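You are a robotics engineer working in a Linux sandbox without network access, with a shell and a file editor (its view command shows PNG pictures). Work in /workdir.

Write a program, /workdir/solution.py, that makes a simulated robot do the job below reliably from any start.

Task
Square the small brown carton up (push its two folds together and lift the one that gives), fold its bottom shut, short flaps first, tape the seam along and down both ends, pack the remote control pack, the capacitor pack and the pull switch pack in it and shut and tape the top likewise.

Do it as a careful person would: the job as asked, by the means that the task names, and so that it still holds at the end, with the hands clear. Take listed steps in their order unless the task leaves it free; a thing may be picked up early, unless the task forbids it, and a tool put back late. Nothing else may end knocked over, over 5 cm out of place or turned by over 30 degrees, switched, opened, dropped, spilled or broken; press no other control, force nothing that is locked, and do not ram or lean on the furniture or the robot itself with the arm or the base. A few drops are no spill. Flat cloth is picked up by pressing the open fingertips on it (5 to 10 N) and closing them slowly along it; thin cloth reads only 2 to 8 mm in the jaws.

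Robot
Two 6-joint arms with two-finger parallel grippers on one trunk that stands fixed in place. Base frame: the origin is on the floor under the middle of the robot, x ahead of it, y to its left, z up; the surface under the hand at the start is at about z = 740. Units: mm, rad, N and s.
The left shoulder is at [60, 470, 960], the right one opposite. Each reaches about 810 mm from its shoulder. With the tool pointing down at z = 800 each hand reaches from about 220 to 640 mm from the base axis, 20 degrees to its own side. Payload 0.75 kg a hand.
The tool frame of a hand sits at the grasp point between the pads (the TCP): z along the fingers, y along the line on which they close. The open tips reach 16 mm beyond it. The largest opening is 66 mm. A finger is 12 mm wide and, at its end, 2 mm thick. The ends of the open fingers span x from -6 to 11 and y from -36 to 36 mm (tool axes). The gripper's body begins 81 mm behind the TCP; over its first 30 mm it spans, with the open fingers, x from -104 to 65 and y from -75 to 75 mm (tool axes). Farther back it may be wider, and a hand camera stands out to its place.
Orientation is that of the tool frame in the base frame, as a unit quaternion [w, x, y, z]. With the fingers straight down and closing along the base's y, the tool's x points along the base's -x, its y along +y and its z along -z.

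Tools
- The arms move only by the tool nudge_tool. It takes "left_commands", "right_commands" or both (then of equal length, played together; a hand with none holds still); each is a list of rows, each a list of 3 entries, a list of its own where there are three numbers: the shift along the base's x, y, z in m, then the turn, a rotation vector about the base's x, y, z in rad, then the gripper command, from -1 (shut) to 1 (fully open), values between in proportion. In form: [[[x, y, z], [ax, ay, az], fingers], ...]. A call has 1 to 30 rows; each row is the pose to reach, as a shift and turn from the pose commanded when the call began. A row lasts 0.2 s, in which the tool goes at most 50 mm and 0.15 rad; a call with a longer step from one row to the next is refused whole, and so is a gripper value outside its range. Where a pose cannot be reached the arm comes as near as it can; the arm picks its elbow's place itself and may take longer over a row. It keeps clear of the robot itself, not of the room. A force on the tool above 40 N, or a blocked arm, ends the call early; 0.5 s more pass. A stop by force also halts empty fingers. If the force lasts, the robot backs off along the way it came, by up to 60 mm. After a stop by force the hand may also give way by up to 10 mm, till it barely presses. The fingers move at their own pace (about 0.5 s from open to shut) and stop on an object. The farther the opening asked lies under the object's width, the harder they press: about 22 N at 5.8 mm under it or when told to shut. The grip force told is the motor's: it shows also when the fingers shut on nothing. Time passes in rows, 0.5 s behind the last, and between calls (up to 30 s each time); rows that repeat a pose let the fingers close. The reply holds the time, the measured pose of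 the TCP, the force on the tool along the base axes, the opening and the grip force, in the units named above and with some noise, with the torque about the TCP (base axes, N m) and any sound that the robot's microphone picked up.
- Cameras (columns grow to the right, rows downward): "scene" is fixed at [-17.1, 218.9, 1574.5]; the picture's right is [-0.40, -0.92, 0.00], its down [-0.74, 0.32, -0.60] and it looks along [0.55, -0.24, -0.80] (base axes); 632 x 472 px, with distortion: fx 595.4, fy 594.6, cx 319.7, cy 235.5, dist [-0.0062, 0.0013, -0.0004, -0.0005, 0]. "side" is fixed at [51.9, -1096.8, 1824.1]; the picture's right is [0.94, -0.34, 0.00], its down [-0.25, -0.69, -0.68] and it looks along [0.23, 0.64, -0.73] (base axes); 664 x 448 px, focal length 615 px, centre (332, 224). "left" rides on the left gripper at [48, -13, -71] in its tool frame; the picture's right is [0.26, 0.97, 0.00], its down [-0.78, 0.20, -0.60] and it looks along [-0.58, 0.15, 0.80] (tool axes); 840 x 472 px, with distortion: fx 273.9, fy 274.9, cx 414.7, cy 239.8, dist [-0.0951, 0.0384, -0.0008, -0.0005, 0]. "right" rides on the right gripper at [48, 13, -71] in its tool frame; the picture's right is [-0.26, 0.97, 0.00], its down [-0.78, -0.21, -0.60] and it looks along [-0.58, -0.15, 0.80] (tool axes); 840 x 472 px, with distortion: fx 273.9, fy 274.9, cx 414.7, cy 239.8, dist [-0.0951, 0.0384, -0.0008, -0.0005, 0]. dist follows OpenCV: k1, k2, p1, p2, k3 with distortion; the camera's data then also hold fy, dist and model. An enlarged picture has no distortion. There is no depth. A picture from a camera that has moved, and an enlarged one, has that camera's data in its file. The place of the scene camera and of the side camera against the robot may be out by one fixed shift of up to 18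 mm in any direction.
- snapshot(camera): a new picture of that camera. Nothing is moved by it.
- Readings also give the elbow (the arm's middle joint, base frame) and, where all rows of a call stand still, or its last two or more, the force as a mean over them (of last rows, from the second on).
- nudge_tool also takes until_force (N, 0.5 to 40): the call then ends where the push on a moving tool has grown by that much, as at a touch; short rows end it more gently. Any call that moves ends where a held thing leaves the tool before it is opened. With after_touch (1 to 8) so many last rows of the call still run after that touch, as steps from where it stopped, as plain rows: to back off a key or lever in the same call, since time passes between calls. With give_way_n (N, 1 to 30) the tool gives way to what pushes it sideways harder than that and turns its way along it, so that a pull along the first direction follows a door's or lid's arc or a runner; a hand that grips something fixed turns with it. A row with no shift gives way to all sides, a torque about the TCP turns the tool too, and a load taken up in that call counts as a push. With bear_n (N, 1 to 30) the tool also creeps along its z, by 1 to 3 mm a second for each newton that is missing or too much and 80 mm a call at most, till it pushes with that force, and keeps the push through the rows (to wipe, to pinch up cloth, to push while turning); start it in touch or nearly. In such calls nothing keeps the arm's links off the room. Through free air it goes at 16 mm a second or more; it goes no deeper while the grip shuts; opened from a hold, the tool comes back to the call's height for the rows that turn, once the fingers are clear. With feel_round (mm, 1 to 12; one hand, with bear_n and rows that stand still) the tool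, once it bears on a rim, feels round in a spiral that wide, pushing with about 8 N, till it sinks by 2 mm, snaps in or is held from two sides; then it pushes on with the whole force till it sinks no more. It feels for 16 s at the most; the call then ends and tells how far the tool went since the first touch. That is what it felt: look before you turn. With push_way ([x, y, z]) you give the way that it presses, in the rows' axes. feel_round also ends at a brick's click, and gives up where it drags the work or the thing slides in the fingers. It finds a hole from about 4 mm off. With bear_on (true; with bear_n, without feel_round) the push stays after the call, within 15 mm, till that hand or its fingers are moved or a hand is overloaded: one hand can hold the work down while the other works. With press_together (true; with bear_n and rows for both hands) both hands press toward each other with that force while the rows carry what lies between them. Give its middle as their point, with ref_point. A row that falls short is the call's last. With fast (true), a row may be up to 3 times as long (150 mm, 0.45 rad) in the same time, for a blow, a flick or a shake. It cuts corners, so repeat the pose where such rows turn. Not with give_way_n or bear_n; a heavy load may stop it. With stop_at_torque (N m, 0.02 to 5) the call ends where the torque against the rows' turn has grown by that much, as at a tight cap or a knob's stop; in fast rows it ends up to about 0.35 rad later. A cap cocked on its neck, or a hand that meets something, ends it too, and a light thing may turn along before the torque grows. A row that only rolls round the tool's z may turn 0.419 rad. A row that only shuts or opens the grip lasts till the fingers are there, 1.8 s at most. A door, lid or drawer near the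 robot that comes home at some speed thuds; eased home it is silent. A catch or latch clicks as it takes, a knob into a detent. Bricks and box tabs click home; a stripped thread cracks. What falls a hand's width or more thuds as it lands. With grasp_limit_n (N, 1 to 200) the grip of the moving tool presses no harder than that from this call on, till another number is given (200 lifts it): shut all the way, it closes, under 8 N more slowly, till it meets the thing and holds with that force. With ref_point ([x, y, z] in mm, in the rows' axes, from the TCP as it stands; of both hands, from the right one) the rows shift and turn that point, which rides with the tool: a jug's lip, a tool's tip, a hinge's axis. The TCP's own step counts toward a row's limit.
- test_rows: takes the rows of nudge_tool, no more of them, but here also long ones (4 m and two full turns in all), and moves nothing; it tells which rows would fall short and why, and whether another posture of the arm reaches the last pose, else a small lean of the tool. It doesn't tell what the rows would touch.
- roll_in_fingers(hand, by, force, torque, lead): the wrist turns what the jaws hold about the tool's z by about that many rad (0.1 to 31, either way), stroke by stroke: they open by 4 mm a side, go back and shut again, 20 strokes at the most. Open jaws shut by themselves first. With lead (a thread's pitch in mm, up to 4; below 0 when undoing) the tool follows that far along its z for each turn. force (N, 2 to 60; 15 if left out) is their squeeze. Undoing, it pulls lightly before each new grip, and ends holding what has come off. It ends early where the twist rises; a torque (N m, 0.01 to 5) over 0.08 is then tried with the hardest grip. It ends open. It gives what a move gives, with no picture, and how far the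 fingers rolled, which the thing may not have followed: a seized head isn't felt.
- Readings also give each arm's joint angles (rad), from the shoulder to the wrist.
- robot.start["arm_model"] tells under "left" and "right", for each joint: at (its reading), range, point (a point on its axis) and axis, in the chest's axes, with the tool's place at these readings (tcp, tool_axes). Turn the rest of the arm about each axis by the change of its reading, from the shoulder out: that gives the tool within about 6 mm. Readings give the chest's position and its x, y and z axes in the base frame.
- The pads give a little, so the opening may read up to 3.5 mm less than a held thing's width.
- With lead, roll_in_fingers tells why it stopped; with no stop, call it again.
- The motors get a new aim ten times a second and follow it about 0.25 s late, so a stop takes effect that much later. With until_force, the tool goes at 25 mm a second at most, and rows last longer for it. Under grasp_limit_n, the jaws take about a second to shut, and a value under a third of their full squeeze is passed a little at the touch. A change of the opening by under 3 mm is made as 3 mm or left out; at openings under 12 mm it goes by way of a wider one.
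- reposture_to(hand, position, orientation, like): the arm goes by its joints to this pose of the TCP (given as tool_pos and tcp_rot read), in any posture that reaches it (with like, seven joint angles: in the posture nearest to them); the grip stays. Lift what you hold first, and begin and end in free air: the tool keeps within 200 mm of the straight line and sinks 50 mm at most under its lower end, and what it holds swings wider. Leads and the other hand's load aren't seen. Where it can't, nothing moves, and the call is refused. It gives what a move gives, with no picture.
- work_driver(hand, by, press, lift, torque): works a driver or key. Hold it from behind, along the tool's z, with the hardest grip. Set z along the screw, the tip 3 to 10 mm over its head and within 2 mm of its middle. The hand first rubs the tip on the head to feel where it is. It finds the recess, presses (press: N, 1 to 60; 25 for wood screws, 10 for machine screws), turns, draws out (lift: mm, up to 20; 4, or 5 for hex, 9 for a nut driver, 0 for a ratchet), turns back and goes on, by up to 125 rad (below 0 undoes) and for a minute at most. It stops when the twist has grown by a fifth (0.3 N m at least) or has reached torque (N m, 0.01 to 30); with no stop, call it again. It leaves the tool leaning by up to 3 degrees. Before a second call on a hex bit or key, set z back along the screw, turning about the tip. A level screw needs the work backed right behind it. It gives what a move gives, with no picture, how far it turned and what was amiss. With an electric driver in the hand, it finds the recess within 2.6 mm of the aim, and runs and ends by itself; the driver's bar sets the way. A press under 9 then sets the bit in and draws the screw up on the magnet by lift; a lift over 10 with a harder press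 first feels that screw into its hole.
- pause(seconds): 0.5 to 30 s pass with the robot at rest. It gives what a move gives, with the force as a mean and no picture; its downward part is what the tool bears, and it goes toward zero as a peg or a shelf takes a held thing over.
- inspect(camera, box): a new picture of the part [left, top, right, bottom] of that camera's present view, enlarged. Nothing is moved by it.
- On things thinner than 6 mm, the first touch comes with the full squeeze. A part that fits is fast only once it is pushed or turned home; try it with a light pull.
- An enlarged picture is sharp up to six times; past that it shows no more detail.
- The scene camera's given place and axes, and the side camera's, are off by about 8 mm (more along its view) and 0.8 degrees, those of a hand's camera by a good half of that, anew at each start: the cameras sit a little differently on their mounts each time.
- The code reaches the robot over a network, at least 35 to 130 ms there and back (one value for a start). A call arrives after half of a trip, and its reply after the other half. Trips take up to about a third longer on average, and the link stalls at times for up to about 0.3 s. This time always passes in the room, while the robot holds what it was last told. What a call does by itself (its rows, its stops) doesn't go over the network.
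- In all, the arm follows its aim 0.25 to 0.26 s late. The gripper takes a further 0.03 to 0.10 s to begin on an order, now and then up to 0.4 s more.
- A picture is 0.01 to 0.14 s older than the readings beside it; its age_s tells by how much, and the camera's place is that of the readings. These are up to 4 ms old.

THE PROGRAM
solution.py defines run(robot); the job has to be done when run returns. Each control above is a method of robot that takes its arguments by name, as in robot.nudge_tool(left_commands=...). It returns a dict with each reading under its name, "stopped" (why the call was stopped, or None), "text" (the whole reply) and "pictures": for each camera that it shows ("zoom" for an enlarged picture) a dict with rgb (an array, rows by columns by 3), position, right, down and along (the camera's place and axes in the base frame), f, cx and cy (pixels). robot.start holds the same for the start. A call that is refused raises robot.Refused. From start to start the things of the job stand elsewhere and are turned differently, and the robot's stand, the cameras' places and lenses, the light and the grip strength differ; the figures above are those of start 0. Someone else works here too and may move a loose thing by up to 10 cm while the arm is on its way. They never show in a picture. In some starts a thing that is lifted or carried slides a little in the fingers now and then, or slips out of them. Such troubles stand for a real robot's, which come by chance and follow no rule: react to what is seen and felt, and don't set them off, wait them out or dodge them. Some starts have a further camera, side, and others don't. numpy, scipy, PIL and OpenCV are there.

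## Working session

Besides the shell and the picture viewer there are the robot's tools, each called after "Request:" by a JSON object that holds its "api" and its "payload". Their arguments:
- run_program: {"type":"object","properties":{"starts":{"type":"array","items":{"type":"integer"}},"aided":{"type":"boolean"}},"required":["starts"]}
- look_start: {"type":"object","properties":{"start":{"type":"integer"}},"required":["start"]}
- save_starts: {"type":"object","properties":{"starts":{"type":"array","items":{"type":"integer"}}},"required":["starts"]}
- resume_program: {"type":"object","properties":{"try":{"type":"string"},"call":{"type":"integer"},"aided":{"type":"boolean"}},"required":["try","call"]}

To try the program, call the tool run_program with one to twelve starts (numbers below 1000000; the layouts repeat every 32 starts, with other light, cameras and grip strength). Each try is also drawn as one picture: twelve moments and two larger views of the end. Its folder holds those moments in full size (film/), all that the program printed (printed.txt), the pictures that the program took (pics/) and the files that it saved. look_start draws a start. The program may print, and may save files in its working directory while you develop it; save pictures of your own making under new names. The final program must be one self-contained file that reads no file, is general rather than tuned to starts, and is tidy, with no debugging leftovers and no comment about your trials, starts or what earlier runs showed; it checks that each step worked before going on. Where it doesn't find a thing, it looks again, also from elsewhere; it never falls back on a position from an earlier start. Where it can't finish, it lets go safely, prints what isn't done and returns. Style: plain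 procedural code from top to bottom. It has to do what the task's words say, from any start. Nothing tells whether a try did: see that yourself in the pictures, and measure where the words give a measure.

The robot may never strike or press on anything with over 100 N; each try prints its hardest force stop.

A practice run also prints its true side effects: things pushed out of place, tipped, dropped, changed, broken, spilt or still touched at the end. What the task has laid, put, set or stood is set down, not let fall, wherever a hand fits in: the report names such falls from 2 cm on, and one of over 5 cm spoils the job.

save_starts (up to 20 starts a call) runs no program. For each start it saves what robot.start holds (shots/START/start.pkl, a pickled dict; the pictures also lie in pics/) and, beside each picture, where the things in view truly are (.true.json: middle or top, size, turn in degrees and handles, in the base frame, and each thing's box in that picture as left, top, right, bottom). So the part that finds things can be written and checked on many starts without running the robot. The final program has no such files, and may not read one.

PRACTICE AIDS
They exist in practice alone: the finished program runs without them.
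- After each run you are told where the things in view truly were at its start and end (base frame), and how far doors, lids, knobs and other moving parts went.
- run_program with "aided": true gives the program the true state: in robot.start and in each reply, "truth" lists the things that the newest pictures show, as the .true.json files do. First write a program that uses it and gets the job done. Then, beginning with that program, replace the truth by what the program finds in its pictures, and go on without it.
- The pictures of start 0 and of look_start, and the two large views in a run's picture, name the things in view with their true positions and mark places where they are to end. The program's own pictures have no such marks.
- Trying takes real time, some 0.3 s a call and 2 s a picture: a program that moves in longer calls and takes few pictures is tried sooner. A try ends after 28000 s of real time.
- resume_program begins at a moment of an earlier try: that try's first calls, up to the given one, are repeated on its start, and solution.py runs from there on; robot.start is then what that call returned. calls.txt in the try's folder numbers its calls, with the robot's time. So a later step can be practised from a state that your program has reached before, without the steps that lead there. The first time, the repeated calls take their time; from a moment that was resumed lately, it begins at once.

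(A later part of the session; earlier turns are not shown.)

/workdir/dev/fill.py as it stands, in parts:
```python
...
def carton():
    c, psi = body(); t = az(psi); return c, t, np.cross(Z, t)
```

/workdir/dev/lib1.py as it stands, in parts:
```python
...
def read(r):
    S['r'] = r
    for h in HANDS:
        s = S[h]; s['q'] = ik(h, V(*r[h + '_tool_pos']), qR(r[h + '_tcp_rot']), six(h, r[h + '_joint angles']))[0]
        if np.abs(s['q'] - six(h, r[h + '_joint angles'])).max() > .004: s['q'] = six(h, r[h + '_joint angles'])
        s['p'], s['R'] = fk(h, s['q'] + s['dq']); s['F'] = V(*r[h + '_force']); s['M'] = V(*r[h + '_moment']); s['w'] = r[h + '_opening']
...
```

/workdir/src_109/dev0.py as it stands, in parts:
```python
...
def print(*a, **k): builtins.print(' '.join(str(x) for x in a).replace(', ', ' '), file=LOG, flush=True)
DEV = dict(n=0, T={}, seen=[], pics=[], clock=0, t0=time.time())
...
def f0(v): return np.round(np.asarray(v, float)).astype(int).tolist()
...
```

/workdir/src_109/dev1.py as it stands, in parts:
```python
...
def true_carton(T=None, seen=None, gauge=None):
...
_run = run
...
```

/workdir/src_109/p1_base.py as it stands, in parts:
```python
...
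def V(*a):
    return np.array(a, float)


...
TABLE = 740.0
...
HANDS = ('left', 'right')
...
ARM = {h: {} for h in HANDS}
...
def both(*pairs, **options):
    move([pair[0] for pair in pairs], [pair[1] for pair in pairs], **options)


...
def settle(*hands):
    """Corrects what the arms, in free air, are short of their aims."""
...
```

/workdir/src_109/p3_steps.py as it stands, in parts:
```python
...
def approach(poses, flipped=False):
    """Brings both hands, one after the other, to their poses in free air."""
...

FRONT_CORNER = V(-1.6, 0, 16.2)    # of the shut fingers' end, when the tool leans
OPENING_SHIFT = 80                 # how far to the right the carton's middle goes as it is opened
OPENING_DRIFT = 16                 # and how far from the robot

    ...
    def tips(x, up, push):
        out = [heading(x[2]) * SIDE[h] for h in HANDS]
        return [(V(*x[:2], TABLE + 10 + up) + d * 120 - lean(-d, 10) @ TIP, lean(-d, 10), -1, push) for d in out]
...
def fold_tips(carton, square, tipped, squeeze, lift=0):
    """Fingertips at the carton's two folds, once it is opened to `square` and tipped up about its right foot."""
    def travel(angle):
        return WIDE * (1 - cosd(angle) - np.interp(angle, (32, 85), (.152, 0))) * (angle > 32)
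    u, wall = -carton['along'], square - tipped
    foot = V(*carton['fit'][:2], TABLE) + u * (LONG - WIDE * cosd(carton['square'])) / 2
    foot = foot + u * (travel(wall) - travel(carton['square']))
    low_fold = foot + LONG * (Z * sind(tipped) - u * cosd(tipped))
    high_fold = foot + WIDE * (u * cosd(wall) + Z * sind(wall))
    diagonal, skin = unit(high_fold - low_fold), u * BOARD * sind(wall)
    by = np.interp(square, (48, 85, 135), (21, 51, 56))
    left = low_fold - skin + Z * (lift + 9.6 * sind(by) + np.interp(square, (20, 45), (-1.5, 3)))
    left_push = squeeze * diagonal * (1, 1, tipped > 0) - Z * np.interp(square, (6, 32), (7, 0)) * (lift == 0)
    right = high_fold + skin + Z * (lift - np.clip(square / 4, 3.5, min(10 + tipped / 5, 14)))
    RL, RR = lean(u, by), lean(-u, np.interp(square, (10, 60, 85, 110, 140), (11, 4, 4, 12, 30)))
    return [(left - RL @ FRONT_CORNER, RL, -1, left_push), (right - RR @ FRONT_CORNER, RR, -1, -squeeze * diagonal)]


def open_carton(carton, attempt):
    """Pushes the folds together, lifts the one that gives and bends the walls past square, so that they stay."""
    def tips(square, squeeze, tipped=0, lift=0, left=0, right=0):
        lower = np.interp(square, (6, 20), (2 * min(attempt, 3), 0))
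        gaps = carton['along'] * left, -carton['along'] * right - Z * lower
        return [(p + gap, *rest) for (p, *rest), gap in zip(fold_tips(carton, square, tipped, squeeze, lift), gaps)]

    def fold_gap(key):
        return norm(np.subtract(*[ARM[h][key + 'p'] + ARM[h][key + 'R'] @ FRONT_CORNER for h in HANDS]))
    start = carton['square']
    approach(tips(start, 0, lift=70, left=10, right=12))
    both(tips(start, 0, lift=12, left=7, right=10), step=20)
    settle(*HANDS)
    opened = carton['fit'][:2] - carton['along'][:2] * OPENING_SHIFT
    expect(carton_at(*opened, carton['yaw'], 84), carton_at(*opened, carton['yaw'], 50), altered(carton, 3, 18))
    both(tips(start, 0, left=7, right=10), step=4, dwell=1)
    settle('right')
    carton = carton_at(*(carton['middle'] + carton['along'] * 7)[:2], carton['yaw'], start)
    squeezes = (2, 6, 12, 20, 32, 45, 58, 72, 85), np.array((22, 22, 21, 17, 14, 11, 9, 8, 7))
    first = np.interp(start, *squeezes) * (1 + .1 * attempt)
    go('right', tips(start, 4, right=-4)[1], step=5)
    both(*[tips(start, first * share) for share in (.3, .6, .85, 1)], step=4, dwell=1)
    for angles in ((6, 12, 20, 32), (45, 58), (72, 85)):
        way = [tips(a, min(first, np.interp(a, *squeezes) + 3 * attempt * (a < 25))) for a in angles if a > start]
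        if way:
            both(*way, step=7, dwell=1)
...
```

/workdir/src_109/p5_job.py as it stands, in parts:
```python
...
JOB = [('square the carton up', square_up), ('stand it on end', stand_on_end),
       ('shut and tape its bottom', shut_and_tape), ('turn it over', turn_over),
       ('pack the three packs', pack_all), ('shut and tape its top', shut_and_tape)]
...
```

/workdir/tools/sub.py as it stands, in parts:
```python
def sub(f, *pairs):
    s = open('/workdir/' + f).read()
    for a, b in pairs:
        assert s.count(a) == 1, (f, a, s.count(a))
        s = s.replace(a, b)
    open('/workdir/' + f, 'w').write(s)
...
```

```bash
cd /workdir && python - <<'E'
exec(open('/workdir/tools/sub.py').read())
sub('src/p3_steps.py',
("FRONT_CORNER = V(-1.6, 0, 16.2)    # of the shut fingers' end, when the tool leans\n",
 "FRONT_CORNER = V(-1.6, 0, 16.2)    # of the shut fingers' end, when the tool leans\nHEEL = V(8, 0, 16.2)               # its other corner, the lowest\n"),
("np.clip(square / 4, 3.5, min(10 + tipped / 5, 14))", "np.clip(square / 4, 2, min(10 + tipped / 5, 14))"),
('''def open_carton(carton, attempt):''', '''def feel_table(poses):
    """Sets both fingertips slowly on the table under these poses; gives how far above it each then seems to be."""
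    def at(height):
        return [(p + Z * (TABLE + height - (p + R @ HEEL)[2]), R, -1, O) for p, R, *_ in poses]
    both(at(5), step=4)
    both(at(-4), step=1, dwell=1)
    return V(*[(ARM[h]['p'] + ARM[h]['R'] @ HEEL)[2] - TABLE for h in HANDS])


def open_carton(carton, attempt):'''),
('''        lower = np.interp(square, (6, 20), (2 * min(attempt, 3), 0))
        gaps = carton['along'] * left, -carton['along'] * right - Z * lower
''', '''        gaps = np.outer((left, -right), carton['along']) + np.outer(amiss, Z)
'''),
('''    start = carton['square']
    approach(tips(''', '''    start, amiss = carton['square'], np.zeros(2)
    approach(tips('''),
('''    both(tips(start, 0, left=7, right=10), step=4, dwell=1)
    settle('right')
''', '''    if start < 12:
        amiss = feel_table(tips(start, 0, left=7, right=10))
    both(tips(start, 0, left=7, right=10), step=2, dwell=1)
'''))
E
cat > src/x10.py <<'E'
_call2 = call
def call(name, **k):
    import sys
    r = _call2(name, **k); f = sys._getframe(1); line = None
    while f and line is None:
        if f.f_code.co_name == 'open_carton': line = f.f_lineno - f.f_code.co_firstlineno
        f = f.f_back
    if line and name == 'nudge_tool':
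        t = true_carton() if DEV['T'] else None
        s = '  o+%d' % line
        for h in HANDS:
            a = ARM[h]; q = a['p'] + a['R'] @ HEEL; c = a['p'] + a['R'] @ FRONT_CORNER
            s += ' %s y%.1f heel%.1f F%s' % (h[0], c[1], q[2] - TABLE, f0(a['force'][1:]))
        if t: s += ' sq%.0f y%.0f' % (t['square'], t['fit'][1])
        builtins.print(s.replace(', ', ' ') + (' STOP' if r['stopped'] else ''), file=OPEN, flush=True)
    return r
OPEN = open('open.txt', 'w')
def main(robot):
    del JOB[1:]
    _run(robot)
E
tools/b.sh src/dev1.py src/x10.py; sed -n '/^def open_carton/,/^# ---/p' src/p3_steps.py | cat -n | sed -n 1,40p
```

```text
ok
     1	def open_carton(carton, attempt):
     2	    """Pushes the folds together, lifts the one that gives and bends the walls past square, so that they stay."""
     3	    def tips(square, squeeze, tipped=0, lift=0, left=0, right=0):
     4	        gaps = np.outer((left, -right), carton['along']) + np.outer(amiss, Z)
     5	        return [(p + gap, *rest) for (p, *rest), gap in zip(fold_tips(carton, square, tipped, squeeze, lift), gaps)]
     6	
     7	    def fold_gap(key):
     8	        return norm(np.subtract(*[ARM[h][key + 'p'] + ARM[h][key + 'R'] @ FRONT_CORNER for h in HANDS]))
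     9	    start, amiss = carton['square'], np.zeros(2)
    10	    approach(tips(start, 0, lift=70, left=10, right=12))
    11	    both(tips(start, 0, lift=12, left=7, right=10), step=20)
    12	    settle(*HANDS)
    13	    opened = carton['fit'][:2] - carton['along'][:2] * OPENING_SHIFT
    14	    expect(carton_at(*opened, carton['yaw'], 84), carton_at(*opened, carton['yaw'], 50), altered(carton, 3, 18))
    15	    if start < 12:
    16	        amiss = feel_table(tips(start, 0, left=7, right=10))
    17	    both(tips(start, 0, left=7, right=10), step=2, dwell=1)
    18	    carton = carton_at(*(carton['middle'] + carton['along'] * 7)[:2], carton['yaw'], start)
    19	    squeezes = (2, 6, 12, 20, 32, 45, 58, 72, 85), np.array((22, 22, 21, 17, 14, 11, 9, 8, 7))
    20	    first = np.interp(start, *squeezes) * (1 + .1 * attempt)
    21	    go('right', tips(start, 4, right=-4)[1], step=5)
    22	    both(*[tips(start, first * share) for share in (.3, .6, .85, 1)], step=4, dwell=1)
    23	    for angles in ((6, 12, 20, 32), (45, 58), (72, 85)):
    24	        way = [tips(a, min(first, np.interp(a, *squeezes) + 3 * attempt * (a < 25))) for a in angles if a > start]
    25	        if way:
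    26	            both(*way, step=7, dwell=1)
    27	            if start < 30 and angles[0] < 60 and abs(fold_gap('') - fold_gap('aim_')) > 16:
    28	                raise RuntimeError('the fold did not give')
    29	    both(*[tips(85 + tipped, 6, tipped) for tipped in (0, 10, 20, 30, 40, 51)], step=12)
    30	    wait(10)
    31	    both(*[tips(95 + .8 * tipped, tipped / 10, tipped) for tipped in (50, 40, 30, 20, 10, 0)], step=12)
    32	    both(tips(95, 0, lift=10, left=40, right=45), tips(95, 0, lift=120, left=60, right=70), step=20)
    33	
    34	
    35	# ---------------------------------------------------------------- turning and moving the carton
```

Request:
{"api": "run_program", "payload": {"starts": [152,162,165,136,145,148], "aided": true}}

```text
start 152: the program ran to its end; ended at 156 s after 83 calls; force stops 0; side effects: none; picture: runs/111_start152/film.png
truly, at the start (base frame, mm): small brown carton middle [378.0, 115.0, 742.0], turned -90.0 degrees; remote control pack middle [573.0, -40.0, 755.0], turned -91.0 degrees; small brown carton inside top [333.0, 115.0, 818.0], turned -90.0 degrees; capacitor pack middle [573.0, -215.0, 759.0], turned -88.0 degrees; pull switch pack middle [483.0, -225.0, 757.0], turned -91.0 degrees; small brown carton left wall middle [378.0, 150.0, 748.0], turned to 2.0 degrees (shut 90.0, open 0.0); small brown carton left bottom flap middle [293.0, 150.0, 748.0], turned to 0.0 degrees (shut 90.0, open 0.0); small brown carton left top flap middle [463.0, 150.0, 748.0], turned to 0.0 degrees (shut 90.0, open 0.0); small brown carton front bottom flap middle [289.0, 115.0, 742.0], turned to 0.0 degrees (shut 90.0, open 0.0); small brown carton front top flap middle [467.0, 115.0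, 742.0], turned to 0.0 degrees (shut 90.0, open 0.0); red tape gun middle [418.0, 355.0, 769.0], turned 10.0 degrees; small brown carton back bottom flap middle [289.0, -35.0, 751.0], turned to 0.0 degrees (shut 90.0, open 0.0); small brown carton back wall middle [378.0, -35.0, 751.0], turned to 178.0 degrees (shut 90.0, open 0.0); small brown carton back top flap middle [467.0, -35.0, 751.0], turned to 0.0 degrees (shut 90.0, open 0.0); carton leaflet middle [738.0, 60.0, 873.0], turned -90.0 degrees
truly, at the end (base frame, mm): remote control pack middle [573.0, -40.0, 755.0], turned -91.0 degrees; small brown carton inside top [313.0, -15.0, 818.0], turned -90.0 degrees; capacitor pack middle [573.0, -215.0, 759.0], turned -88.0 degrees; pull switch pack middle [483.0, -225.0, 757.0], turned -91.0 degrees; small brown carton right wall middle [358.0, -123.0, 819.0], turned to 92.1 degrees (shut 90.0, open 0.0); red tape gun middle [418.0, 355.0, 769.0], turned 10.0 degrees; small brown carton right bottom flap middle [274.0, -124.0, 819.0], turned to 0.0 degrees (shut 90.0, open 0.0); small brown carton right top flap middle [443.0, -123.0, 819.0], turned to 0.0 degrees (shut 90.0, open 0.0); small brown carton left wall middle [357.0, 100.0, 819.0], turned to 92.1 degrees (shut 90.0, open 0.0); small brown carton left bottom flap middle [272.0, 100.0, 819.0], turned to 0.0 degrees (shut 90.0, open 0.0); small brown carton left top flap middle [442.0, 101.0, 819.0], turned to 0.0 degrees (shut 90.0, open 0.0); small brown carton back wall middle [358.0, -8.0, 895.0], turned to 87.9 degrees (shut 90.0, open 0.0); small brown carton back bottom flap middle [269.0, -9.0, 895.0], turned to 0.0 degrees (shut 90.0, open 0.0); small brown carton back top flap middle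 [446.0, -8.0, 895.0], turned to 0.0 degrees (shut 90.0, open 0.0); blue plug middle [604.0, -458.0, 746.0], turned 179.0 degrees; small brown carton front bottom flap middle [269.0, -15.0, 742.0], turned to 0.1 degrees (shut 90.0, open 0.0)
truly, parts that move: small brown carton left wall turns from 90 (shut) to 0 (open) degrees: 2 at the start, 2 to 135 on the way, 92.1 at the end; small brown carton left bottom flap turns from 90 (shut) to 0 (open) degrees: 0 at the start, 0 to 0 on the way, 0 at the end; small brown carton left top flap turns from 90 (shut) to 0 (open) degrees: 0 at the start, 0 to 0 on the way, 0 at the end; small brown carton front bottom flap turns from 90 (shut) to 0 (open) degrees: 0 at the start, 0 to 0.1 on the way, 0.1 at the end; small brown carton front top flap turns from 90 (shut) to 0 (open) degrees: 0 at the start, 0 to 0.1 on the way, 0 at the end; small brown carton back bottom flap turns from 90 (shut) to 0 (open) degrees: 0 at the start, 0 to 0 on the way, 0 at the end; small brown carton back wall turns from 90 (shut) to 0 (open) degrees: 178 at the start, 45 to 178 on the way, 87.9 at the end; small brown carton back top flap turns from 90 (shut) to 0 (open) degrees: 0 at the start, 0 to 0 on the way, 0 at the end

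start 162: the program ran to its end; ended at 160 s after 84 calls; force stops 0; side effects: none; picture: runs/111_start162/film.png
truly, at the start (base frame, mm): remote control pack middle [560.0, -170.0, 755.0], turned -112.0 degrees; small brown carton inside top [349.0, 31.0, 818.0], turned -92.0 degrees; capacitor pack middle [584.0, -300.0, 759.0], turned -99.0 degrees; pull switch pack middle [496.0, -300.0, 757.0], turned -83.0 degrees; small brown carton left bottom flap middle [310.0, 68.0, 748.0], turned to 0.0 degrees (shut 90.0, open 0.0); small brown carton left wall middle [395.0, 64.0, 748.0], turned to 2.0 degrees (shut 90.0, open 0.0); small brown carton front bottom flap middle [304.0, 33.0, 742.0], turned to 0.0 degrees (shut 90.0, open 0.0); small brown carton left top flap middle [480.0, 61.0, 748.0], turned to 0.0 degrees (shut 90.0, open 0.0); small brown carton front top flap middle [482.0, 26.0, 742.0], turned to 0.0 degrees (shut 90.0, open 0.0); small brown carton back bottom flap middle [298.0, -117.0, 751.0], turned to 0.0 degrees (shut 90.0, open 0.0); small brown carton back wall middle [387.0, -120.0, 751.0], turned to 178.0 degrees (shut 90.0, open 0.0); red tape gun middle [404.0, 278.0, 769.0], turned 25.0 degrees; small brown carton back top flap middle [475.0, -124.0, 751.0], turned to 0.0 degrees (shut 90.0, open 0.0); small brown carton right top flap middle [470.0, -159.0, 744.0], turned to -0.0 degrees (shut 90.0, open 0.0)
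truly, at the end (base frame, mm): small brown carton middle [350.0, -110.0, 742.0], turned -89.0 degrees; remote control pack middle [560.0, -170.0, 755.0], turned -112.0 degrees; small brown carton inside top [306.0, -110.0, 818.0], turned -89.0 degrees; capacitor pack middle [584.0, -300.0, 759.0], turned -99.0 degrees; pull switch pack middle [496.0, -300.0, 757.0], turned -83.0 degrees; small brown carton right wall middle [352.0, -218.0, 819.0], turned to 92.1 degrees (shut 90.0, open 0.0); small brown carton right bottom flap middle [267.0, -220.0, 819.0], turned to 0.0 degrees (shut 90.0, open 0.0); small brown carton right top flap middle [437.0, -217.0, 819.0], turned to 0.0 degrees (shut 90.0, open 0.0); small brown carton back wall middle [350.0, -104.0, 895.0], turned to 87.9 degrees (shut 90.0, open 0.0); small brown carton back bottom flap middle [261.0, -105.0, 895.0], turned to 0.0 degrees (shut 90.0, open 0.0); small brown carton back top flap middle [439.0, -102.0, 895.0], turned to 0.0 degrees (shut 90.0, open 0.0); red tape gun middle [404.0, 278.0, 769.0], turned 25.0 degrees; small brown carton front bottom flap middle [262.0, -111.0, 742.0], turned to 0.1 degrees (shut 90.0, open 0.0); small brown carton front top flap middle [439.0, -108.0, 742.0], turned to 0.2 degrees (shut 90.0, open 0.0); small brown carton left wall middle [349.0, 5.0, 819.0], turned to 92.1 degrees (shut 90.0, open 0.0); small brown carton left bottom flap middle [264.0, 4.0, 819.0], turned to 0.0 degrees (shut 90.0, open 0.0)
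truly, parts that move: small brown carton left bottom flap turns from 90 (shut) to 0 (open) degrees: 0 at the start, 0 to 0 on the way, 0 at the end; small brown carton left wall turns from 90 (shut) to 0 (open) degrees: 2 at the start, 2 to 135 on the way, 92.1 at the end; small brown carton front bottom flap turns from 90 (shut) to 0 (open) degrees: 0 at the start, 0 to 0.1 on the way, 0.1 at the end; small brown carton left top flap turns from 90 (shut) to 0 (open) degrees: 0 at the start, 0 to 0 on the way, 0 at the end; small brown carton front top flap turns from 90 (shut) to 0 (open) degrees: 0 at the start, 0 to 0.3 on the way, 0.2 at the end; small brown carton back bottom flap turns from 90 (shut) to 0 (open) degrees: 0 at the start, 0 to 0 on the way, 0 at the end; small brown carton back wall turns from 90 (shut) to 0 (open) degrees: 178 at the start, 45 to 178 on the way, 87.9 at the end; small brown carton back top flap turns from 90 (shut) to 0 (open) degrees: 0 at the start, 0 to 0 on the way, 0 at the end

start 165: the program ran to its end; ended at 161 s after 83 calls; force stops 0; side effects: none; picture: runs/111_start165/film.png
truly, at the start (base frame, mm): small brown carton middle [325.0, 88.0, 742.0], turned -89.0 degrees; remote control pack middle [506.0, -50.0, 755.0], turned -89.0 degrees; small brown carton inside top [281.0, 87.0, 818.0], turned -89.0 degrees; capacitor pack middle [541.0, -272.0, 759.0], turned -97.0 degrees; pull switch pack middle [444.0, -271.0, 757.0], turned -91.0 degrees; small brown carton right wall middle [328.0, -98.0, 744.0], turned to 2.0 degrees (shut 90.0, open 0.0); small brown carton back wall middle [327.0, -62.0, 751.0], turned to 178.0 degrees (shut 90.0, open 0.0); small brown carton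 right bottom flap middle [243.0, -99.0, 744.0], turned to -0.0 degrees (shut 90.0, open 0.0); small brown carton back bottom flap middle [238.0, -63.0, 751.0], turned to 0.0 degrees (shut 90.0, open 0.0); small brown carton left bottom flap middle [240.0, 122.0, 748.0], turned to 0.0 degrees (shut 90.0, open 0.0); small brown carton right top flap middle [412.0, -96.0, 744.0], turned to -0.0 degrees (shut 90.0, open 0.0); small brown carton left wall middle [325.0, 123.0, 748.0], turned to 2.0 degrees (shut 90.0, open 0.0); small brown carton back top flap middle [416.0, -61.0, 751.0], turned to 0.0 degrees (shut 90.0, open 0.0); small brown carton front bottom flap middle [236.0, 86.0, 742.0], turned to 0.0 degrees (shut 90.0, open 0.0); small brown carton left top flap middle [410.0, 124.0, 748.0], turned to 0.0 degrees (shut 90.0, open 0.0); small brown carton front top flap middle [414.0, 89.0, 742.0], turned to 0.0 degrees (shut 90.0, open 0.0)
truly, at the end (base frame, mm): small brown carton middle [323.0, -80.0, 742.0], turned -94.0 degrees; remote control pack middle [506.0, -50.0, 755.0], turned -89.0 degrees; small brown carton inside top [279.0, -77.0, 818.0], turned -94.0 degrees; capacitor pack middle [541.0, -272.0, 759.0], turned -97.0 degrees; pull switch pack middle [444.0, -271.0, 757.0], turned -91.0 degrees; small brown carton right wall middle [315.0, -205.0, 817.0], turned to 79.2 degrees (shut 90.0, open 0.0); small brown carton right top flap middle [400.0, -211.0, 817.0], turned to -0.0 degrees (shut 90.0, open 0.0); small brown carton back wall middle [321.0, -107.0, 893.0], turned to 100.8 degrees (shut 90.0, open 0.0); small brown carton back top flap middle [410.0, -113.0, 893.0], turned to 0.0 degrees (shut 90.0, open 0.0); small brown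 carton right bottom flap middle [230.0, -200.0, 817.0], turned to -0.0 degrees (shut 90.0, open 0.0); red tape gun middle [336.0, 307.0, 769.0], turned 7.0 degrees; small brown carton back bottom flap middle [233.0, -102.0, 893.0], turned to 0.0 degrees (shut 90.0, open 0.0); small brown carton left wall middle [330.0, 18.0, 818.0], turned to 79.2 degrees (shut 90.0, open 0.0); small brown carton front top flap middle [412.0, -85.0, 742.0], turned to 0.0 degrees (shut 90.0, open 0.0); small brown carton left bottom flap middle [245.0, 24.0, 818.0], turned to 0.0 degrees (shut 90.0, open 0.0); small brown carton front bottom flap middle [235.0, -74.0, 742.0], turned to 0.0 degrees (shut 90.0, open 0.0)
truly, parts that move: small brown carton right wall turns from 90 (shut) to 0 (open) degrees: 2 at the start, 2 to 135 on the way, 79.2 at the end; small brown carton back wall turns from 90 (shut) to 0 (open) degrees: 178 at the start, 45 to 178 on the way, 100.8 at the end; small brown carton right bottom flap turns from 90 (shut) to 0 (open) degrees: -0 at the start, -0 to -0 on the way, -0 at the end; small brown carton back bottom flap turns from 90 (shut) to 0 (open) degrees: 0 at the start, 0 to 0 on the way, 0 at the end; small brown carton left bottom flap turns from 90 (shut) to 0 (open) degrees: 0 at the start, 0 to 0 on the way, 0 at the end; small brown carton right top flap turns from 90 (shut) to 0 (open) degrees: -0 at the start, -0 to -0 on the way, -0 at the end; small brown carton left wall turns from 90 (shut) to 0 (open) degrees: 2 at the start, 2 to 135 on the way, 79.2 at the end; small brown carton back top flap turns from 90 (shut) to 0 (open) degrees: 0 at the start, 0 to 0 on the way, 0 at the end

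start 136: the program ran to its end; ended at 164 s after 84 calls; force stops 0; side effects: none; picture: runs/111_start136/film.png
truly, at the start (base frame, mm): small brown carton middle [417.0, 63.0, 742.0], turned -98.0 degrees; remote control pack middle [571.0, -67.0, 755.0], turned -87.0 degrees; small brown carton inside top [373.0, 69.0, 818.0], turned -98.0 degrees; capacitor pack middle [565.0, -237.0, 759.0], turned -79.0 degrees; pull switch pack middle [446.0, -290.0, 757.0], turned -82.0 degrees; small brown carton right wall middle [391.0, -120.0, 744.0], turned to 2.0 degrees (shut 90.0, open 0.0); small brown carton back wall middle [396.0, -85.0, 751.0], turned to 178.0 degrees (shut 90.0, open 0.0); small brown carton right bottom flap middle [307.0, -108.0, 744.0], turned to -0.0 degrees (shut 90.0, open 0.0); small brown carton right top flap middle [476.0, -131.0, 744.0], turned to -0.0 degrees (shut 90.0, open 0.0); small brown carton back bottom flap middle [308.0, -73.0, 751.0], turned to 0.0 degrees (shut 90.0, open 0.0); small brown carton back top flap middle [484.0, -97.0, 751.0], turned to 0.0 degrees (shut 90.0, open 0.0); small brown carton left bottom flap middle [337.0, 110.0, 748.0], turned to 0.0 degrees (shut 90.0, open 0.0); small brown carton front bottom flap middle [329.0, 76.0, 742.0], turned to 0.0 degrees (shut 90.0, open 0.0); small brown carton left wall middle [421.0, 98.0, 748.0], turned to 2.0 degrees (shut 90.0, open 0.0); small brown carton left top flap middle [506.0, 87.0, 748.0], turned to 0.0 degrees (shut 90.0, open 0.0); small brown carton front top flap middle [505.0, 51.0, 742.0], turned to 0.0 degrees (shut 90.0, open 0.0)
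truly, at the end (base frame, mm): small brown carton middle [329.0, -15.0, 742.0], turned -91.0 degrees; remote control pack middle [571.0, -67.0, 755.0], turned -87.0 degrees; small brown carton inside top [284.0, -14.0, 818.0], turned -91.0 degrees; capacitor pack middle [565.0, -237.0, 759.0], turned -79.0 degrees; pull switch pack middle [446.0, -290.0, 757.0], turned -82.0 degrees; small brown carton right wall middle [326.0, -142.0, 817.0], turned to 77.6 degrees (shut 90.0, open 0.0); red tape gun middle [424.0, 331.0, 769.0], turned 0.0 degrees; small brown carton right top flap middle [411.0, -144.0, 816.0], turned to -0.0 degrees (shut 90.0, open 0.0); small brown carton right bottom flap middle [241.0, -141.0, 816.0], turned to -0.0 degrees (shut 90.0, open 0.0); small brown carton back wall middle [328.0, -47.0, 892.0], turned to 102.4 degrees (shut 90.0, open 0.0); small brown carton back top flap middle [417.0, -49.0, 892.0], turned to 0.0 degrees (shut 90.0, open 0.0); small brown carton back bottom flap middle [239.0, -45.0, 892.0], turned to 0.0 degrees (shut 90.0, open 0.0); small brown carton left wall middle [331.0, 81.0, 817.0], turned to 77.6 degrees (shut 90.0, open 0.0); small brown carton left top flap middle [416.0, 79.0, 817.0], turned to 0.0 degrees (shut 90.0, open 0.0); small brown carton left bottom flap middle [246.0, 83.0, 817.0], turned to 0.0 degrees (shut 90.0, open 0.0); small brown carton front top flap middle [418.0, -16.0, 742.0], turned to 0.0 degrees (shut 90.0, open 0.0)
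truly, parts that move: small brown carton right wall turns from 90 (shut) to 0 (open) degrees: 2 at the start, 2 to 135 on the way, 77.6 at the end; small brown carton back wall turns from 90 (shut) to 0 (open) degrees: 178 at the start, 45 to 178 on the way, 102.4 at the end; small brown carton right bottom flap turns from 90 (shut) to 0 (open) degrees: -0 at the start, -0 to -0 on the way, -0 at the end; small brown carton right top flap turns from 90 (shut) to 0 (open) degrees: -0 at the start, -0 to -0 on the way, -0 at the end; small brown carton back bottom flap turns from 90 (shut) to 0 (open) degrees: 0 at the start, 0 to 0 on the way, 0 at the end; small brown carton back top flap turns from 90 (shut) to 0 (open) degrees: 0 at the start, 0 to 0 on the way, 0 at the end; small brown carton left bottom flap turns from 90 (shut) to 0 (open) degrees: 0 at the start, 0 to 0 on the way, 0 at the end; small brown carton front bottom flap turns from 90 (shut) to 0 (open) degrees: 0 at the start, 0 to 0 on the way, 0 at the end

start 145: the program ran to its end; ended at 161 s after 84 calls; force stops 0; side effects: none; picture: runs/111_start145/film.png
truly, at the start (base frame, mm): small brown carton middle [405.0, 124.0, 742.0], turned -110.0 degrees; remote control pack middle [599.0, -56.0, 755.0], turned -77.0 degrees; small brown carton inside top [363.0, 139.0, 818.0], turned -110.0 degrees; capacitor pack middle [602.0, -240.0, 759.0], turned -60.0 degrees; pull switch pack middle [476.0, -211.0, 757.0], turned -94.0 degrees; small brown carton left bottom flap middle [337.0, 186.0, 748.0], turned to 0.0 degrees (shut 90.0, open 0.0); small brown carton front bottom flap middle [321.0, 154.0, 742.0], turned to 0.0 degrees (shut 90.0, open 0.0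); small brown carton left wall middle [417.0, 157.0, 748.0], turned to 2.0 degrees (shut 90.0, open 0.0); small brown carton back bottom flap middle [270.0, 13.0, 751.0], turned to 0.0 degrees (shut 90.0, open 0.0); small brown carton back wall middle [354.0, -17.0, 751.0], turned to 178.0 degrees (shut 90.0, open 0.0); small brown carton left top flap middle [497.0, 128.0, 748.0], turned to 0.0 degrees (shut 90.0, open 0.0); small brown carton front top flap middle [488.0, 94.0, 742.0], turned to 0.0 degrees (shut 90.0, open 0.0); small brown carton right wall middle [342.0, -50.0, 744.0], turned to 2.0 degrees (shut 90.0, open 0.0); small brown carton back top flap middle [437.0, -47.0, 751.0], turned to 0.0 degrees (shut 90.0, open 0.0); small brown carton right top flap middle [421.0, -79.0, 744.0], turned to -0.0 degrees (shut 90.0, open 0.0); red tape gun middle [421.0, 384.0, 769.0], turned 14.0 degrees
truly, at the end (base frame, mm): small brown carton middle [354.0, -30.0, 742.0], turned -90.0 degrees; remote control pack middle [599.0, -56.0, 755.0], turned -77.0 degrees; small brown carton inside top [309.0, -30.0, 818.0], turned -90.0 degrees; capacitor pack middle [602.0, -240.0, 759.0], turned -60.0 degrees; pull switch pack middle [478.0, -216.0, 757.0], turned -93.0 degrees; small brown carton right wall middle [353.0, -139.0, 819.0], turned to 92.2 degrees (shut 90.0, open 0.0); small brown carton right bottom flap middle [268.0, -138.0, 819.0], turned to -0.0 degrees (shut 90.0, open 0.0); red tape gun middle [421.0, 384.0, 769.0], turned 14.0 degrees; small brown carton right top flap middle [438.0, -139.0, 818.0], turned to 0.7 degrees (shut 90.0, open 0.0); small brown carton left wall middle [355.0, 85.0, 819.0], turned to 92.2 degrees (shut 90.0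, open 0.0); small brown carton left bottom flap middle [270.0, 85.0, 819.0], turned to 0.0 degrees (shut 90.0, open 0.0); small brown carton back wall middle [354.0, -24.0, 895.0], turned to 87.8 degrees (shut 90.0, open 0.0); small brown carton back bottom flap middle [265.0, -24.0, 895.0], turned to 0.0 degrees (shut 90.0, open 0.0); small brown carton left top flap middle [440.0, 84.0, 819.0], turned to 0.0 degrees (shut 90.0, open 0.0); small brown carton back top flap middle [443.0, -24.0, 895.0], turned to 0.0 degrees (shut 90.0, open 0.0); small brown carton front bottom flap middle [265.0, -29.0, 742.0], turned to 0.1 degrees (shut 90.0, open 0.0)
truly, parts that move: small brown carton left bottom flap turns from 90 (shut) to 0 (open) degrees: 0 at the start, 0 to 0 on the way, 0 at the end; small brown carton front bottom flap turns from 90 (shut) to 0 (open) degrees: 0 at the start, 0 to 0.1 on the way, 0.1 at the end; small brown carton left wall turns from 90 (shut) to 0 (open) degrees: 2 at the start, 2 to 135 on the way, 92.2 at the end; small brown carton back bottom flap turns from 90 (shut) to 0 (open) degrees: 0 at the start, 0 to 0 on the way, 0 at the end; small brown carton back wall turns from 90 (shut) to 0 (open) degrees: 178 at the start, 45 to 178 on the way, 87.8 at the end; small brown carton left top flap turns from 90 (shut) to 0 (open) degrees: 0 at the start, 0 to 0 on the way, 0 at the end; small brown carton front top flap turns from 90 (shut) to 0 (open) degrees: 0 at the start, 0 to 0 on the way, 0 at the end; small brown carton right wall turns from 90 (shut) to 0 (open) degrees: 2 at the start, 2 to 135 on the way, 92.2 at the end

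start 148: the program ran to its end; ended at 208 s after 108 calls; force stops 0; side effects: none; picture: runs/111_start148/film.png
truly, at the start (base frame, mm): small brown carton middle [428.0, 215.0, 742.0], turned -90.0 degrees; remote control pack middle [623.0, 60.0, 755.0], turned -91.0 degrees; small brown carton inside top [383.0, 215.0, 818.0], turned -90.0 degrees; capacitor pack middle [623.0, -115.0, 759.0], turned -88.0 degrees; pull switch pack middle [533.0, -125.0, 757.0], turned -91.0 degrees; small brown carton left bottom flap middle [343.0, 250.0, 748.0], turned to 0.0 degrees (shut 90.0, open 0.0); small brown carton front bottom flap middle [339.0, 215.0, 742.0], turned to 0.0 degrees (shut 90.0, open 0.0); small brown carton left wall middle [428.0, 250.0, 748.0], turned to 2.0 degrees (shut 90.0, open 0.0); small brown carton back bottom flap middle [339.0, 65.0, 751.0], turned to 0.0 degrees (shut 90.0, open 0.0); small brown carton left top flap middle [513.0, 250.0, 748.0], turned to 0.0 degrees (shut 90.0, open 0.0); small brown carton front top flap middle [517.0, 215.0, 742.0], turned to 0.0 degrees (shut 90.0, open 0.0); small brown carton back wall middle [428.0, 65.0, 751.0], turned to 178.0 degrees (shut 90.0, open 0.0); small brown carton back top flap middle [517.0, 65.0, 751.0], turned to 0.0 degrees (shut 90.0, open 0.0); red tape gun middle [468.0, 455.0, 769.0], turned 10.0 degrees
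truly, at the end (base frame, mm): small brown carton middle [374.0, 3.0, 742.0], turned -90.0 degrees; remote control pack middle [623.0, 60.0, 755.0], turned -91.0 degrees; small brown carton inside top [330.0, 4.0, 818.0], turned -90.0 degrees; capacitor pack middle [623.0, -115.0, 759.0], turned -88.0 degrees; pull switch pack middle [533.0, -125.0, 757.0], turned -91.0 degrees; small brown carton left wall middle [375.0, 118.0, 819.0], turned to 92.2 degrees (shut 90.0, open 0.0); small brown carton left bottom flap middle [290.0, 119.0, 819.0], turned to -0.8 degrees (shut 90.0, open 0.0); small brown carton right wall middle [374.0, -106.0, 819.0], turned to 92.2 degrees (shut 90.0, open 0.0); small brown carton right bottom flap middle [289.0, -105.0, 819.0], turned to -0.0 degrees (shut 90.0, open 0.0); small brown carton left top flap middle [460.0, 118.0, 819.0], turned to 0.0 degrees (shut 90.0, open 0.0); small brown carton right top flap middle [459.0, -106.0, 819.0], turned to 0.4 degrees (shut 90.0, open 0.0); red tape gun middle [468.0, 455.0, 769.0], turned 10.0 degrees; small brown carton back wall middle [374.0, 9.0, 895.0], turned to 87.8 degrees (shut 90.0, open 0.0); small brown carton back bottom flap middle [285.0, 10.0, 895.0], turned to 0.4 degrees (shut 90.0, open 0.0); small brown carton back top flap middle [463.0, 9.0, 895.0], turned to -0.0 degrees (shut 90.0, open 0.0); blue plug middle [654.0, -358.0, 746.0], turned 179.0 degrees
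truly, parts that move: small brown carton left bottom flap turns from 90 (shut) to 0 (open) degrees: 0 at the start, -0.8 to 0 on the way, -0.8 at the end; small brown carton front bottom flap turns from 90 (shut) to 0 (open) degrees: 0 at the start, 0 to 0.9 on the way, 0.8 at the end; small brown carton left wall turns from 90 (shut) to 0 (open) degrees: 2 at the start, 2 to 135 on the way, 92.2 at the end; small brown carton back bottom flap turns from 90 (shut) to 0 (open) degrees: 0 at the start, 0 to 0.4 on the way, 0.4 at the end; small brown carton left top flap turns from 90 (shut) to 0 (open) degrees: 0 at the start, 0 to 0 on the way, 0 at the end; small brown carton front top flap turns from 90 (shut) to 0 (open) degrees: 0 at the start, 0 to 0.2 on the way, 0.1 at the end; small brown carton back wall turns from 90 (shut) to 0 (open) degrees: 178 at the start, 45 to 178 on the way, 87.8 at the end; small brown carton back top flap turns from 90 (shut) to 0 (open) degrees: 0 at the start, -0.1 to 0 on the way, -0 at the end
```

```bash
cd /workdir; for r in 152 165 136 148; do echo == $r; cat runs/111_start$r/open.txt | cut -c3-; grep -E "carton|While" runs/111_start$r/log.txt; done; for r in 162 145; do echo == $r; sed -n '4,7p' runs/111_start$r/open.txt | cut -c3-; done
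```

```text
== 152
o+9 l y266.2 heel293.0 F[-1 0] r y-242.7 heel292.4 F[1 -1] sq2 y66
o+9 l y262.6 heel66.5 F[0 1] r y-242.9 heel292.5 F[0 -2] sq2 y66
o+10 l y260.3 heel9.7 F[1 2] r y-130.4 heel10.5 F[-1 3] sq2 y66
o+11 l y257.0 heel9.9 F[2 2] r y-128.7 heel9.3 F[1 1] sq2 y66
o+15 l y255.7 heel5.1 F[1 3] r y-127.7 heel5.5 F[1 3] sq2 y66
o+15 l y255.6 heel1.7 F[10 22] r y-128.1 heel0.3 F[-4 12] sq2 y66
o+16 l y256.3 heel1.6 F[-4 1] r y-128.2 heel0.5 F[4 -2] sq2 y66
o+20 l y258.6 heel1.7 F[1 6] r y-111.8 heel0.7 F[-16 8] sq2 y75
o+21 l y259.1 heel2.2 F[24 -1] r y-111.3 heel1.0 F[-24 -1] sq2 y76
o+25 l y259.4 heel2.0 F[9 -7] r y-92.7 heel71.6 F[-13 1] sq32 y85
o+25 l y205.7 heel4.0 F[12 1] r y-102.4 heel121.9 F[-8 5] sq58 y54
o+25 l y120.2 heel7.8 F[4 2] r y-108.0 heel142.6 F[4 2] sq92 y10
o+28 l y41.7 heel177.9 F[4 -3] r y-114.0 heel129.8 F[0 -3] sq125 y-35
o+30 l y96.8 heel7.2 F[3 3] r y-114.7 heel138.6 F[-5 -1] sq99 y-5
o+31 l y157.7 heel123.0 F[0 -4] r y-184.2 heel257.9 F[1 -4] sq92 y-9
    carton [352 66 90 1 2 1 -3 1] m0.94
02 open_carton call 57 t 94 0
    carton [355 -9 90 93 0 2 -7 0] m0.88
== 165
o+9 l y253.1 heel299.8 F[-1 0] r y-250.5 heel287.1 F[1 0] sq2 y-8
o+9 l y190.5 heel66.5 F[0 2] r y-250.8 heel287.7 F[1 1] sq2 y-8
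o+10 l y187.2 heel9.7 F[-1 3] r y-203.5 heel13.7 F[-1 3] sq2 y-8
o+11 l y185.5 heel9.9 F[3 1] r y-200.1 heel13.6 F[-2 3] sq2 y-8
o+15 l y183.7 heel5.9 F[2 3] r y-199.4 heel5.0 F[-2 2] sq2 y-8
o+15 l y183.2 heel1.5 F[14 24] r y-199.2 heel1.2 F[-11 24] sq2 y-8
o+16 l y183.3 heel1.4 F[-5 5] r y-198.7 heel1.6 F[0 -4] sq2 y-8
o+20 l y186.6 heel1.5 F[2 11] r y-184.9 heel3.3 F[-16 10] sq2 y1
o+21 l y187.2 heel1.3 F[27 3] r y-184.2 heel3.0 F[-24 -1] sq2 y2
o+25 l y189.1 heel1.4 F[8 -6] r y-165.1 heel72.3 F[-14 1] sq30 y12
o+25 l y136.0 heel3.7 F[15 2] r y-173.9 heel124.3 F[-9 5] sq56 y-19
o+25 l y56.6 heel5.8 F[12 4] r y-179.6 heel152.0 F[0 14] sq87 y-61
o+28 l y-27.2 heel173.7 F[7 -3] r y-184.0 heel145.1 F[-9 14] sq125 y-105
o+30 l y33.9 heel3.9 F[8 4] r y-178.1 heel152.2 F[-2 14] sq97 y-71
o+31 l y84.5 heel124.2 F[-3 -3] r y-256.5 heel259.1 F[0 -3] sq80 y-92
    carton [312 -6 89 2 0 2 -3 -1] m0.92
02 open_carton call 57 t 97 0
    carton [324 -90 87 80 -1 2 3 2] m0.86
== 136
o+9 l y266.0 heel295.3 F[0 0] r y-245.7 heel305.1 F[1 0] sq2 y55
o+9 l y252.3 heel66.7 F[1 1] r y-246.1 heel304.7 F[1 -1] sq2 y55
o+10 l y247.7 heel9.6 F[0 2] r y-138.3 heel17.9 F[0 3] sq2 y55
o+11 l y248.9 heel8.7 F[2 3] r y-138.5 heel18.9 F[-3 0] sq2 y55
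o+15 l y248.2 heel6.1 F[0 2] r y-136.6 heel8.2 F[-1 2] sq2 y55
o+15 l y247.9 heel1.1 F[7 16] r y-137.6 heel-1.8 F[-5 6] sq2 y55
o+16 l y248.5 heel1.2 F[-4 2] r y-138.1 heel4.8 F[1 -4] sq2 y55
o+20 l y251.7 heel1.0 F[0 7] r y-120.7 heel4.3 F[-12 3] sq2 y66
o+21 l y250.0 heel2.9 F[24 2] r y-121.4 heel4.1 F[-23 -3] sq2 y65
o+25 l y252.1 heel1.6 F[10 -5] r y-102.8 heel70.8 F[-13 0] sq30 y75
o+25 l y198.6 heel3.1 F[13 2] r y-113.0 heel122.5 F[-8 4] sq56 y43
o+25 l y119.2 heel4.0 F[10 3] r y-120.7 heel149.7 F[-1 12] sq86 y-0
o+28 l y38.8 heel176.2 F[10 -3] r y-121.6 heel145.8 F[-10 17] sq125 y-41
o+30 l y97.5 heel3.2 F[7 2] r y-117.9 heel150.2 F[-3 13] sq96 y-8
o+31 l y148.8 heel123.5 F[-1 -3] r y-196.9 heel256.8 F[0 -3] sq78 y-29
    carton [317 57 91 4 -1 2 7 -10] m0.88 | off [-2 1 0 2 -1 2 7 -10] dz 0
02 open_carton call 58 t 100 0
    carton [327 -28 89 80 -2 7 0 0] m0.79
== 148
o+9 l y269.2 heel298.0 F[-1 -1] r y-252.8 heel314.8 F[1 0] sq2 y84
o+9 l y281.0 heel67.0 F[1 2] r y-253.1 heel314.3 F[1 -2] sq2 y84
o+10 l y277.7 heel10.8 F[0 3] r y-110.4 heel11.6 F[1 2] sq2 y84
o+11 l y277.4 heel10.1 F[0 2] r y-110.4 heel10.2 F[-2 2] sq2 y84
o+15 l y276.3 heel4.8 F[0 2] r y-107.8 heel6.4 F[-2 3] sq2 y84
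o+15 l y276.9 heel1.1 F[12 33] r y-107.9 heel-0.4 F[-8 9] sq2 y84
o+16 l y276.9 heel1.4 F[-1 10] r y-108.4 heel0.2 F[0 -3] sq2 y84
o+20 l y278.2 heel1.7 F[2 13] r y-92.0 heel0.5 F[-12 6] sq2 y94
o+21 l y278.3 heel2.3 F[24 1] r y-91.6 heel1.0 F[-22 -2] sq2 y94
o+25 l y280.5 heel1.6 F[13 -5] r y-83.1 heel66.4 F[-17 -1] sq13 y100
o+25 l y242.6 heel1.8 F[25 9] r y-108.8 heel115.5 F[-21 4] sq20 y68
o+9 l y248.6 heel310.0 F[-1 0] r y-253.3 heel313.9 F[0 0] sq2 y81
o+9 l y276.4 heel68.6 F[2 1] r y-253.2 heel314.4 F[0 0] sq2 y81
o+10 l y274.6 heel10.2 F[1 1] r y-114.2 heel12.1 F[0 2] sq2 y81
o+11 l y273.0 heel9.9 F[2 3] r y-114.1 heel11.7 F[0 1] sq2 y81
o+15 l y271.3 heel5.8 F[1 3] r y-114.2 heel5.2 F[0 2] sq2 y81
o+15 l y270.9 heel1.4 F[6 19] r y-114.1 heel-0.3 F[-6 12] sq2 y81
o+16 l y270.9 heel1.6 F[-3 9] r y-114.6 heel0.1 F[1 -2] sq2 y81
o+20 l y273.0 heel1.4 F[2 11] r y-97.1 heel1.7 F[-12 3] sq2 y88
o+21 l y273.9 heel1.5 F[25 1] r y-95.8 heel2.4 F[-25 -3] sq2 y90
o+25 l y274.4 heel1.5 F[9 -5] r y-77.7 heel71.0 F[-12 0] sq32 y99
o+25 l y219.8 heel4.2 F[10 2] r y-87.5 heel122.0 F[-7 3] sq59 y68
o+25 l y137.3 heel5.3 F[6 2] r y-94.5 heel142.0 F[3 4] sq90 y24
o+28 l y56.9 heel174.6 F[5 -2] r y-98.6 heel129.8 F[0 -4] sq125 y-21
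o+30 l y114.7 heel6.1 F[3 2] r y-100.7 heel139.2 F[-5 0] sq97 y10
o+31 l y172.3 heel124.4 F[-2 -4] r y-169.6 heel258.6 F[0 -3] sq92 y6
    carton [353 85 91 1 -2 1 -4 -1] m0.96
02 open_carton call 58 t 101 0
While trying to square the carton up: the fold did not give
    carton [374 81 89 2 1 2 -5 0] m0.96
04 open_carton call 82 t 144 1
    carton [373 7 90 92 -1 -2 -6 0] m0.91
== 162
o+11 l y161.7 heel9.8 F[1 2] r y-225.9 heel11.2 F[-2 3] sq2 y-32
o+15 l y161.9 heel4.5 F[2 3] r y-225.5 heel5.4 F[-3 3] sq2 y-32
o+15 l y160.6 heel1.8 F[12 21] r y-225.1 heel0.4 F[-10 20] sq2 y-32
o+16 l y160.7 heel2.1 F[0 14] r y-225.0 heel1.2 F[0 -3] sq2 y-32
== 145
o+11 l y245.3 heel9.0 F[0 -5] r y-140.4 heel11.5 F[-2 2] sq2 y53
o+15 l y244.5 heel4.1 F[1 3] r y-139.5 heel6.5 F[-2 2] sq2 y53
o+15 l y243.7 heel-1.3 F[6 17] r y-138.9 heel0.3 F[-5 11] sq2 y53
o+16 l y243.6 heel-1.1 F[1 18] r y-140.0 heel1.1 F[2 -4] sq2 y53
```

```bash
cd /workdir && python - <<'E'
exec(open('/workdir/tools/sub.py').read())
sub('src/p3_steps.py',
("np.clip(square / 4, 2, min(10 + tipped / 5, 14))", "np.clip(square / 4, 6, min(11 + tipped / 5, 14))"),
("np.interp(square, (20, 45), (-1.5, 3))", "np.interp(square, (20, 45), (-3, 2))"),
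("both(at(-4), step=1, dwell=1)", "both(at(-3), step=1, dwell=1)"),
("np.array((22, 22, 21, 17, 14, 11, 9, 8, 7))", "np.array((24, 24, 23, 18, 14, 11, 9, 8, 7))"),
("* (1 + .1 * attempt)", "* (1 + .06 * attempt)"),
("    both(tips(start, 0, left=7, right=10), step=2, dwell=1)\n", "    both(tips(start, 0, left=7, right=10), step=1.5, dwell=1)\n"),
("tips(95, 0, lift=10, left=40, right=45)", "tips(95, 0, lift=20, left=40, right=45)"))
E
tools/b.sh src/dev1.py src/x10.py
```

```text
ok
```

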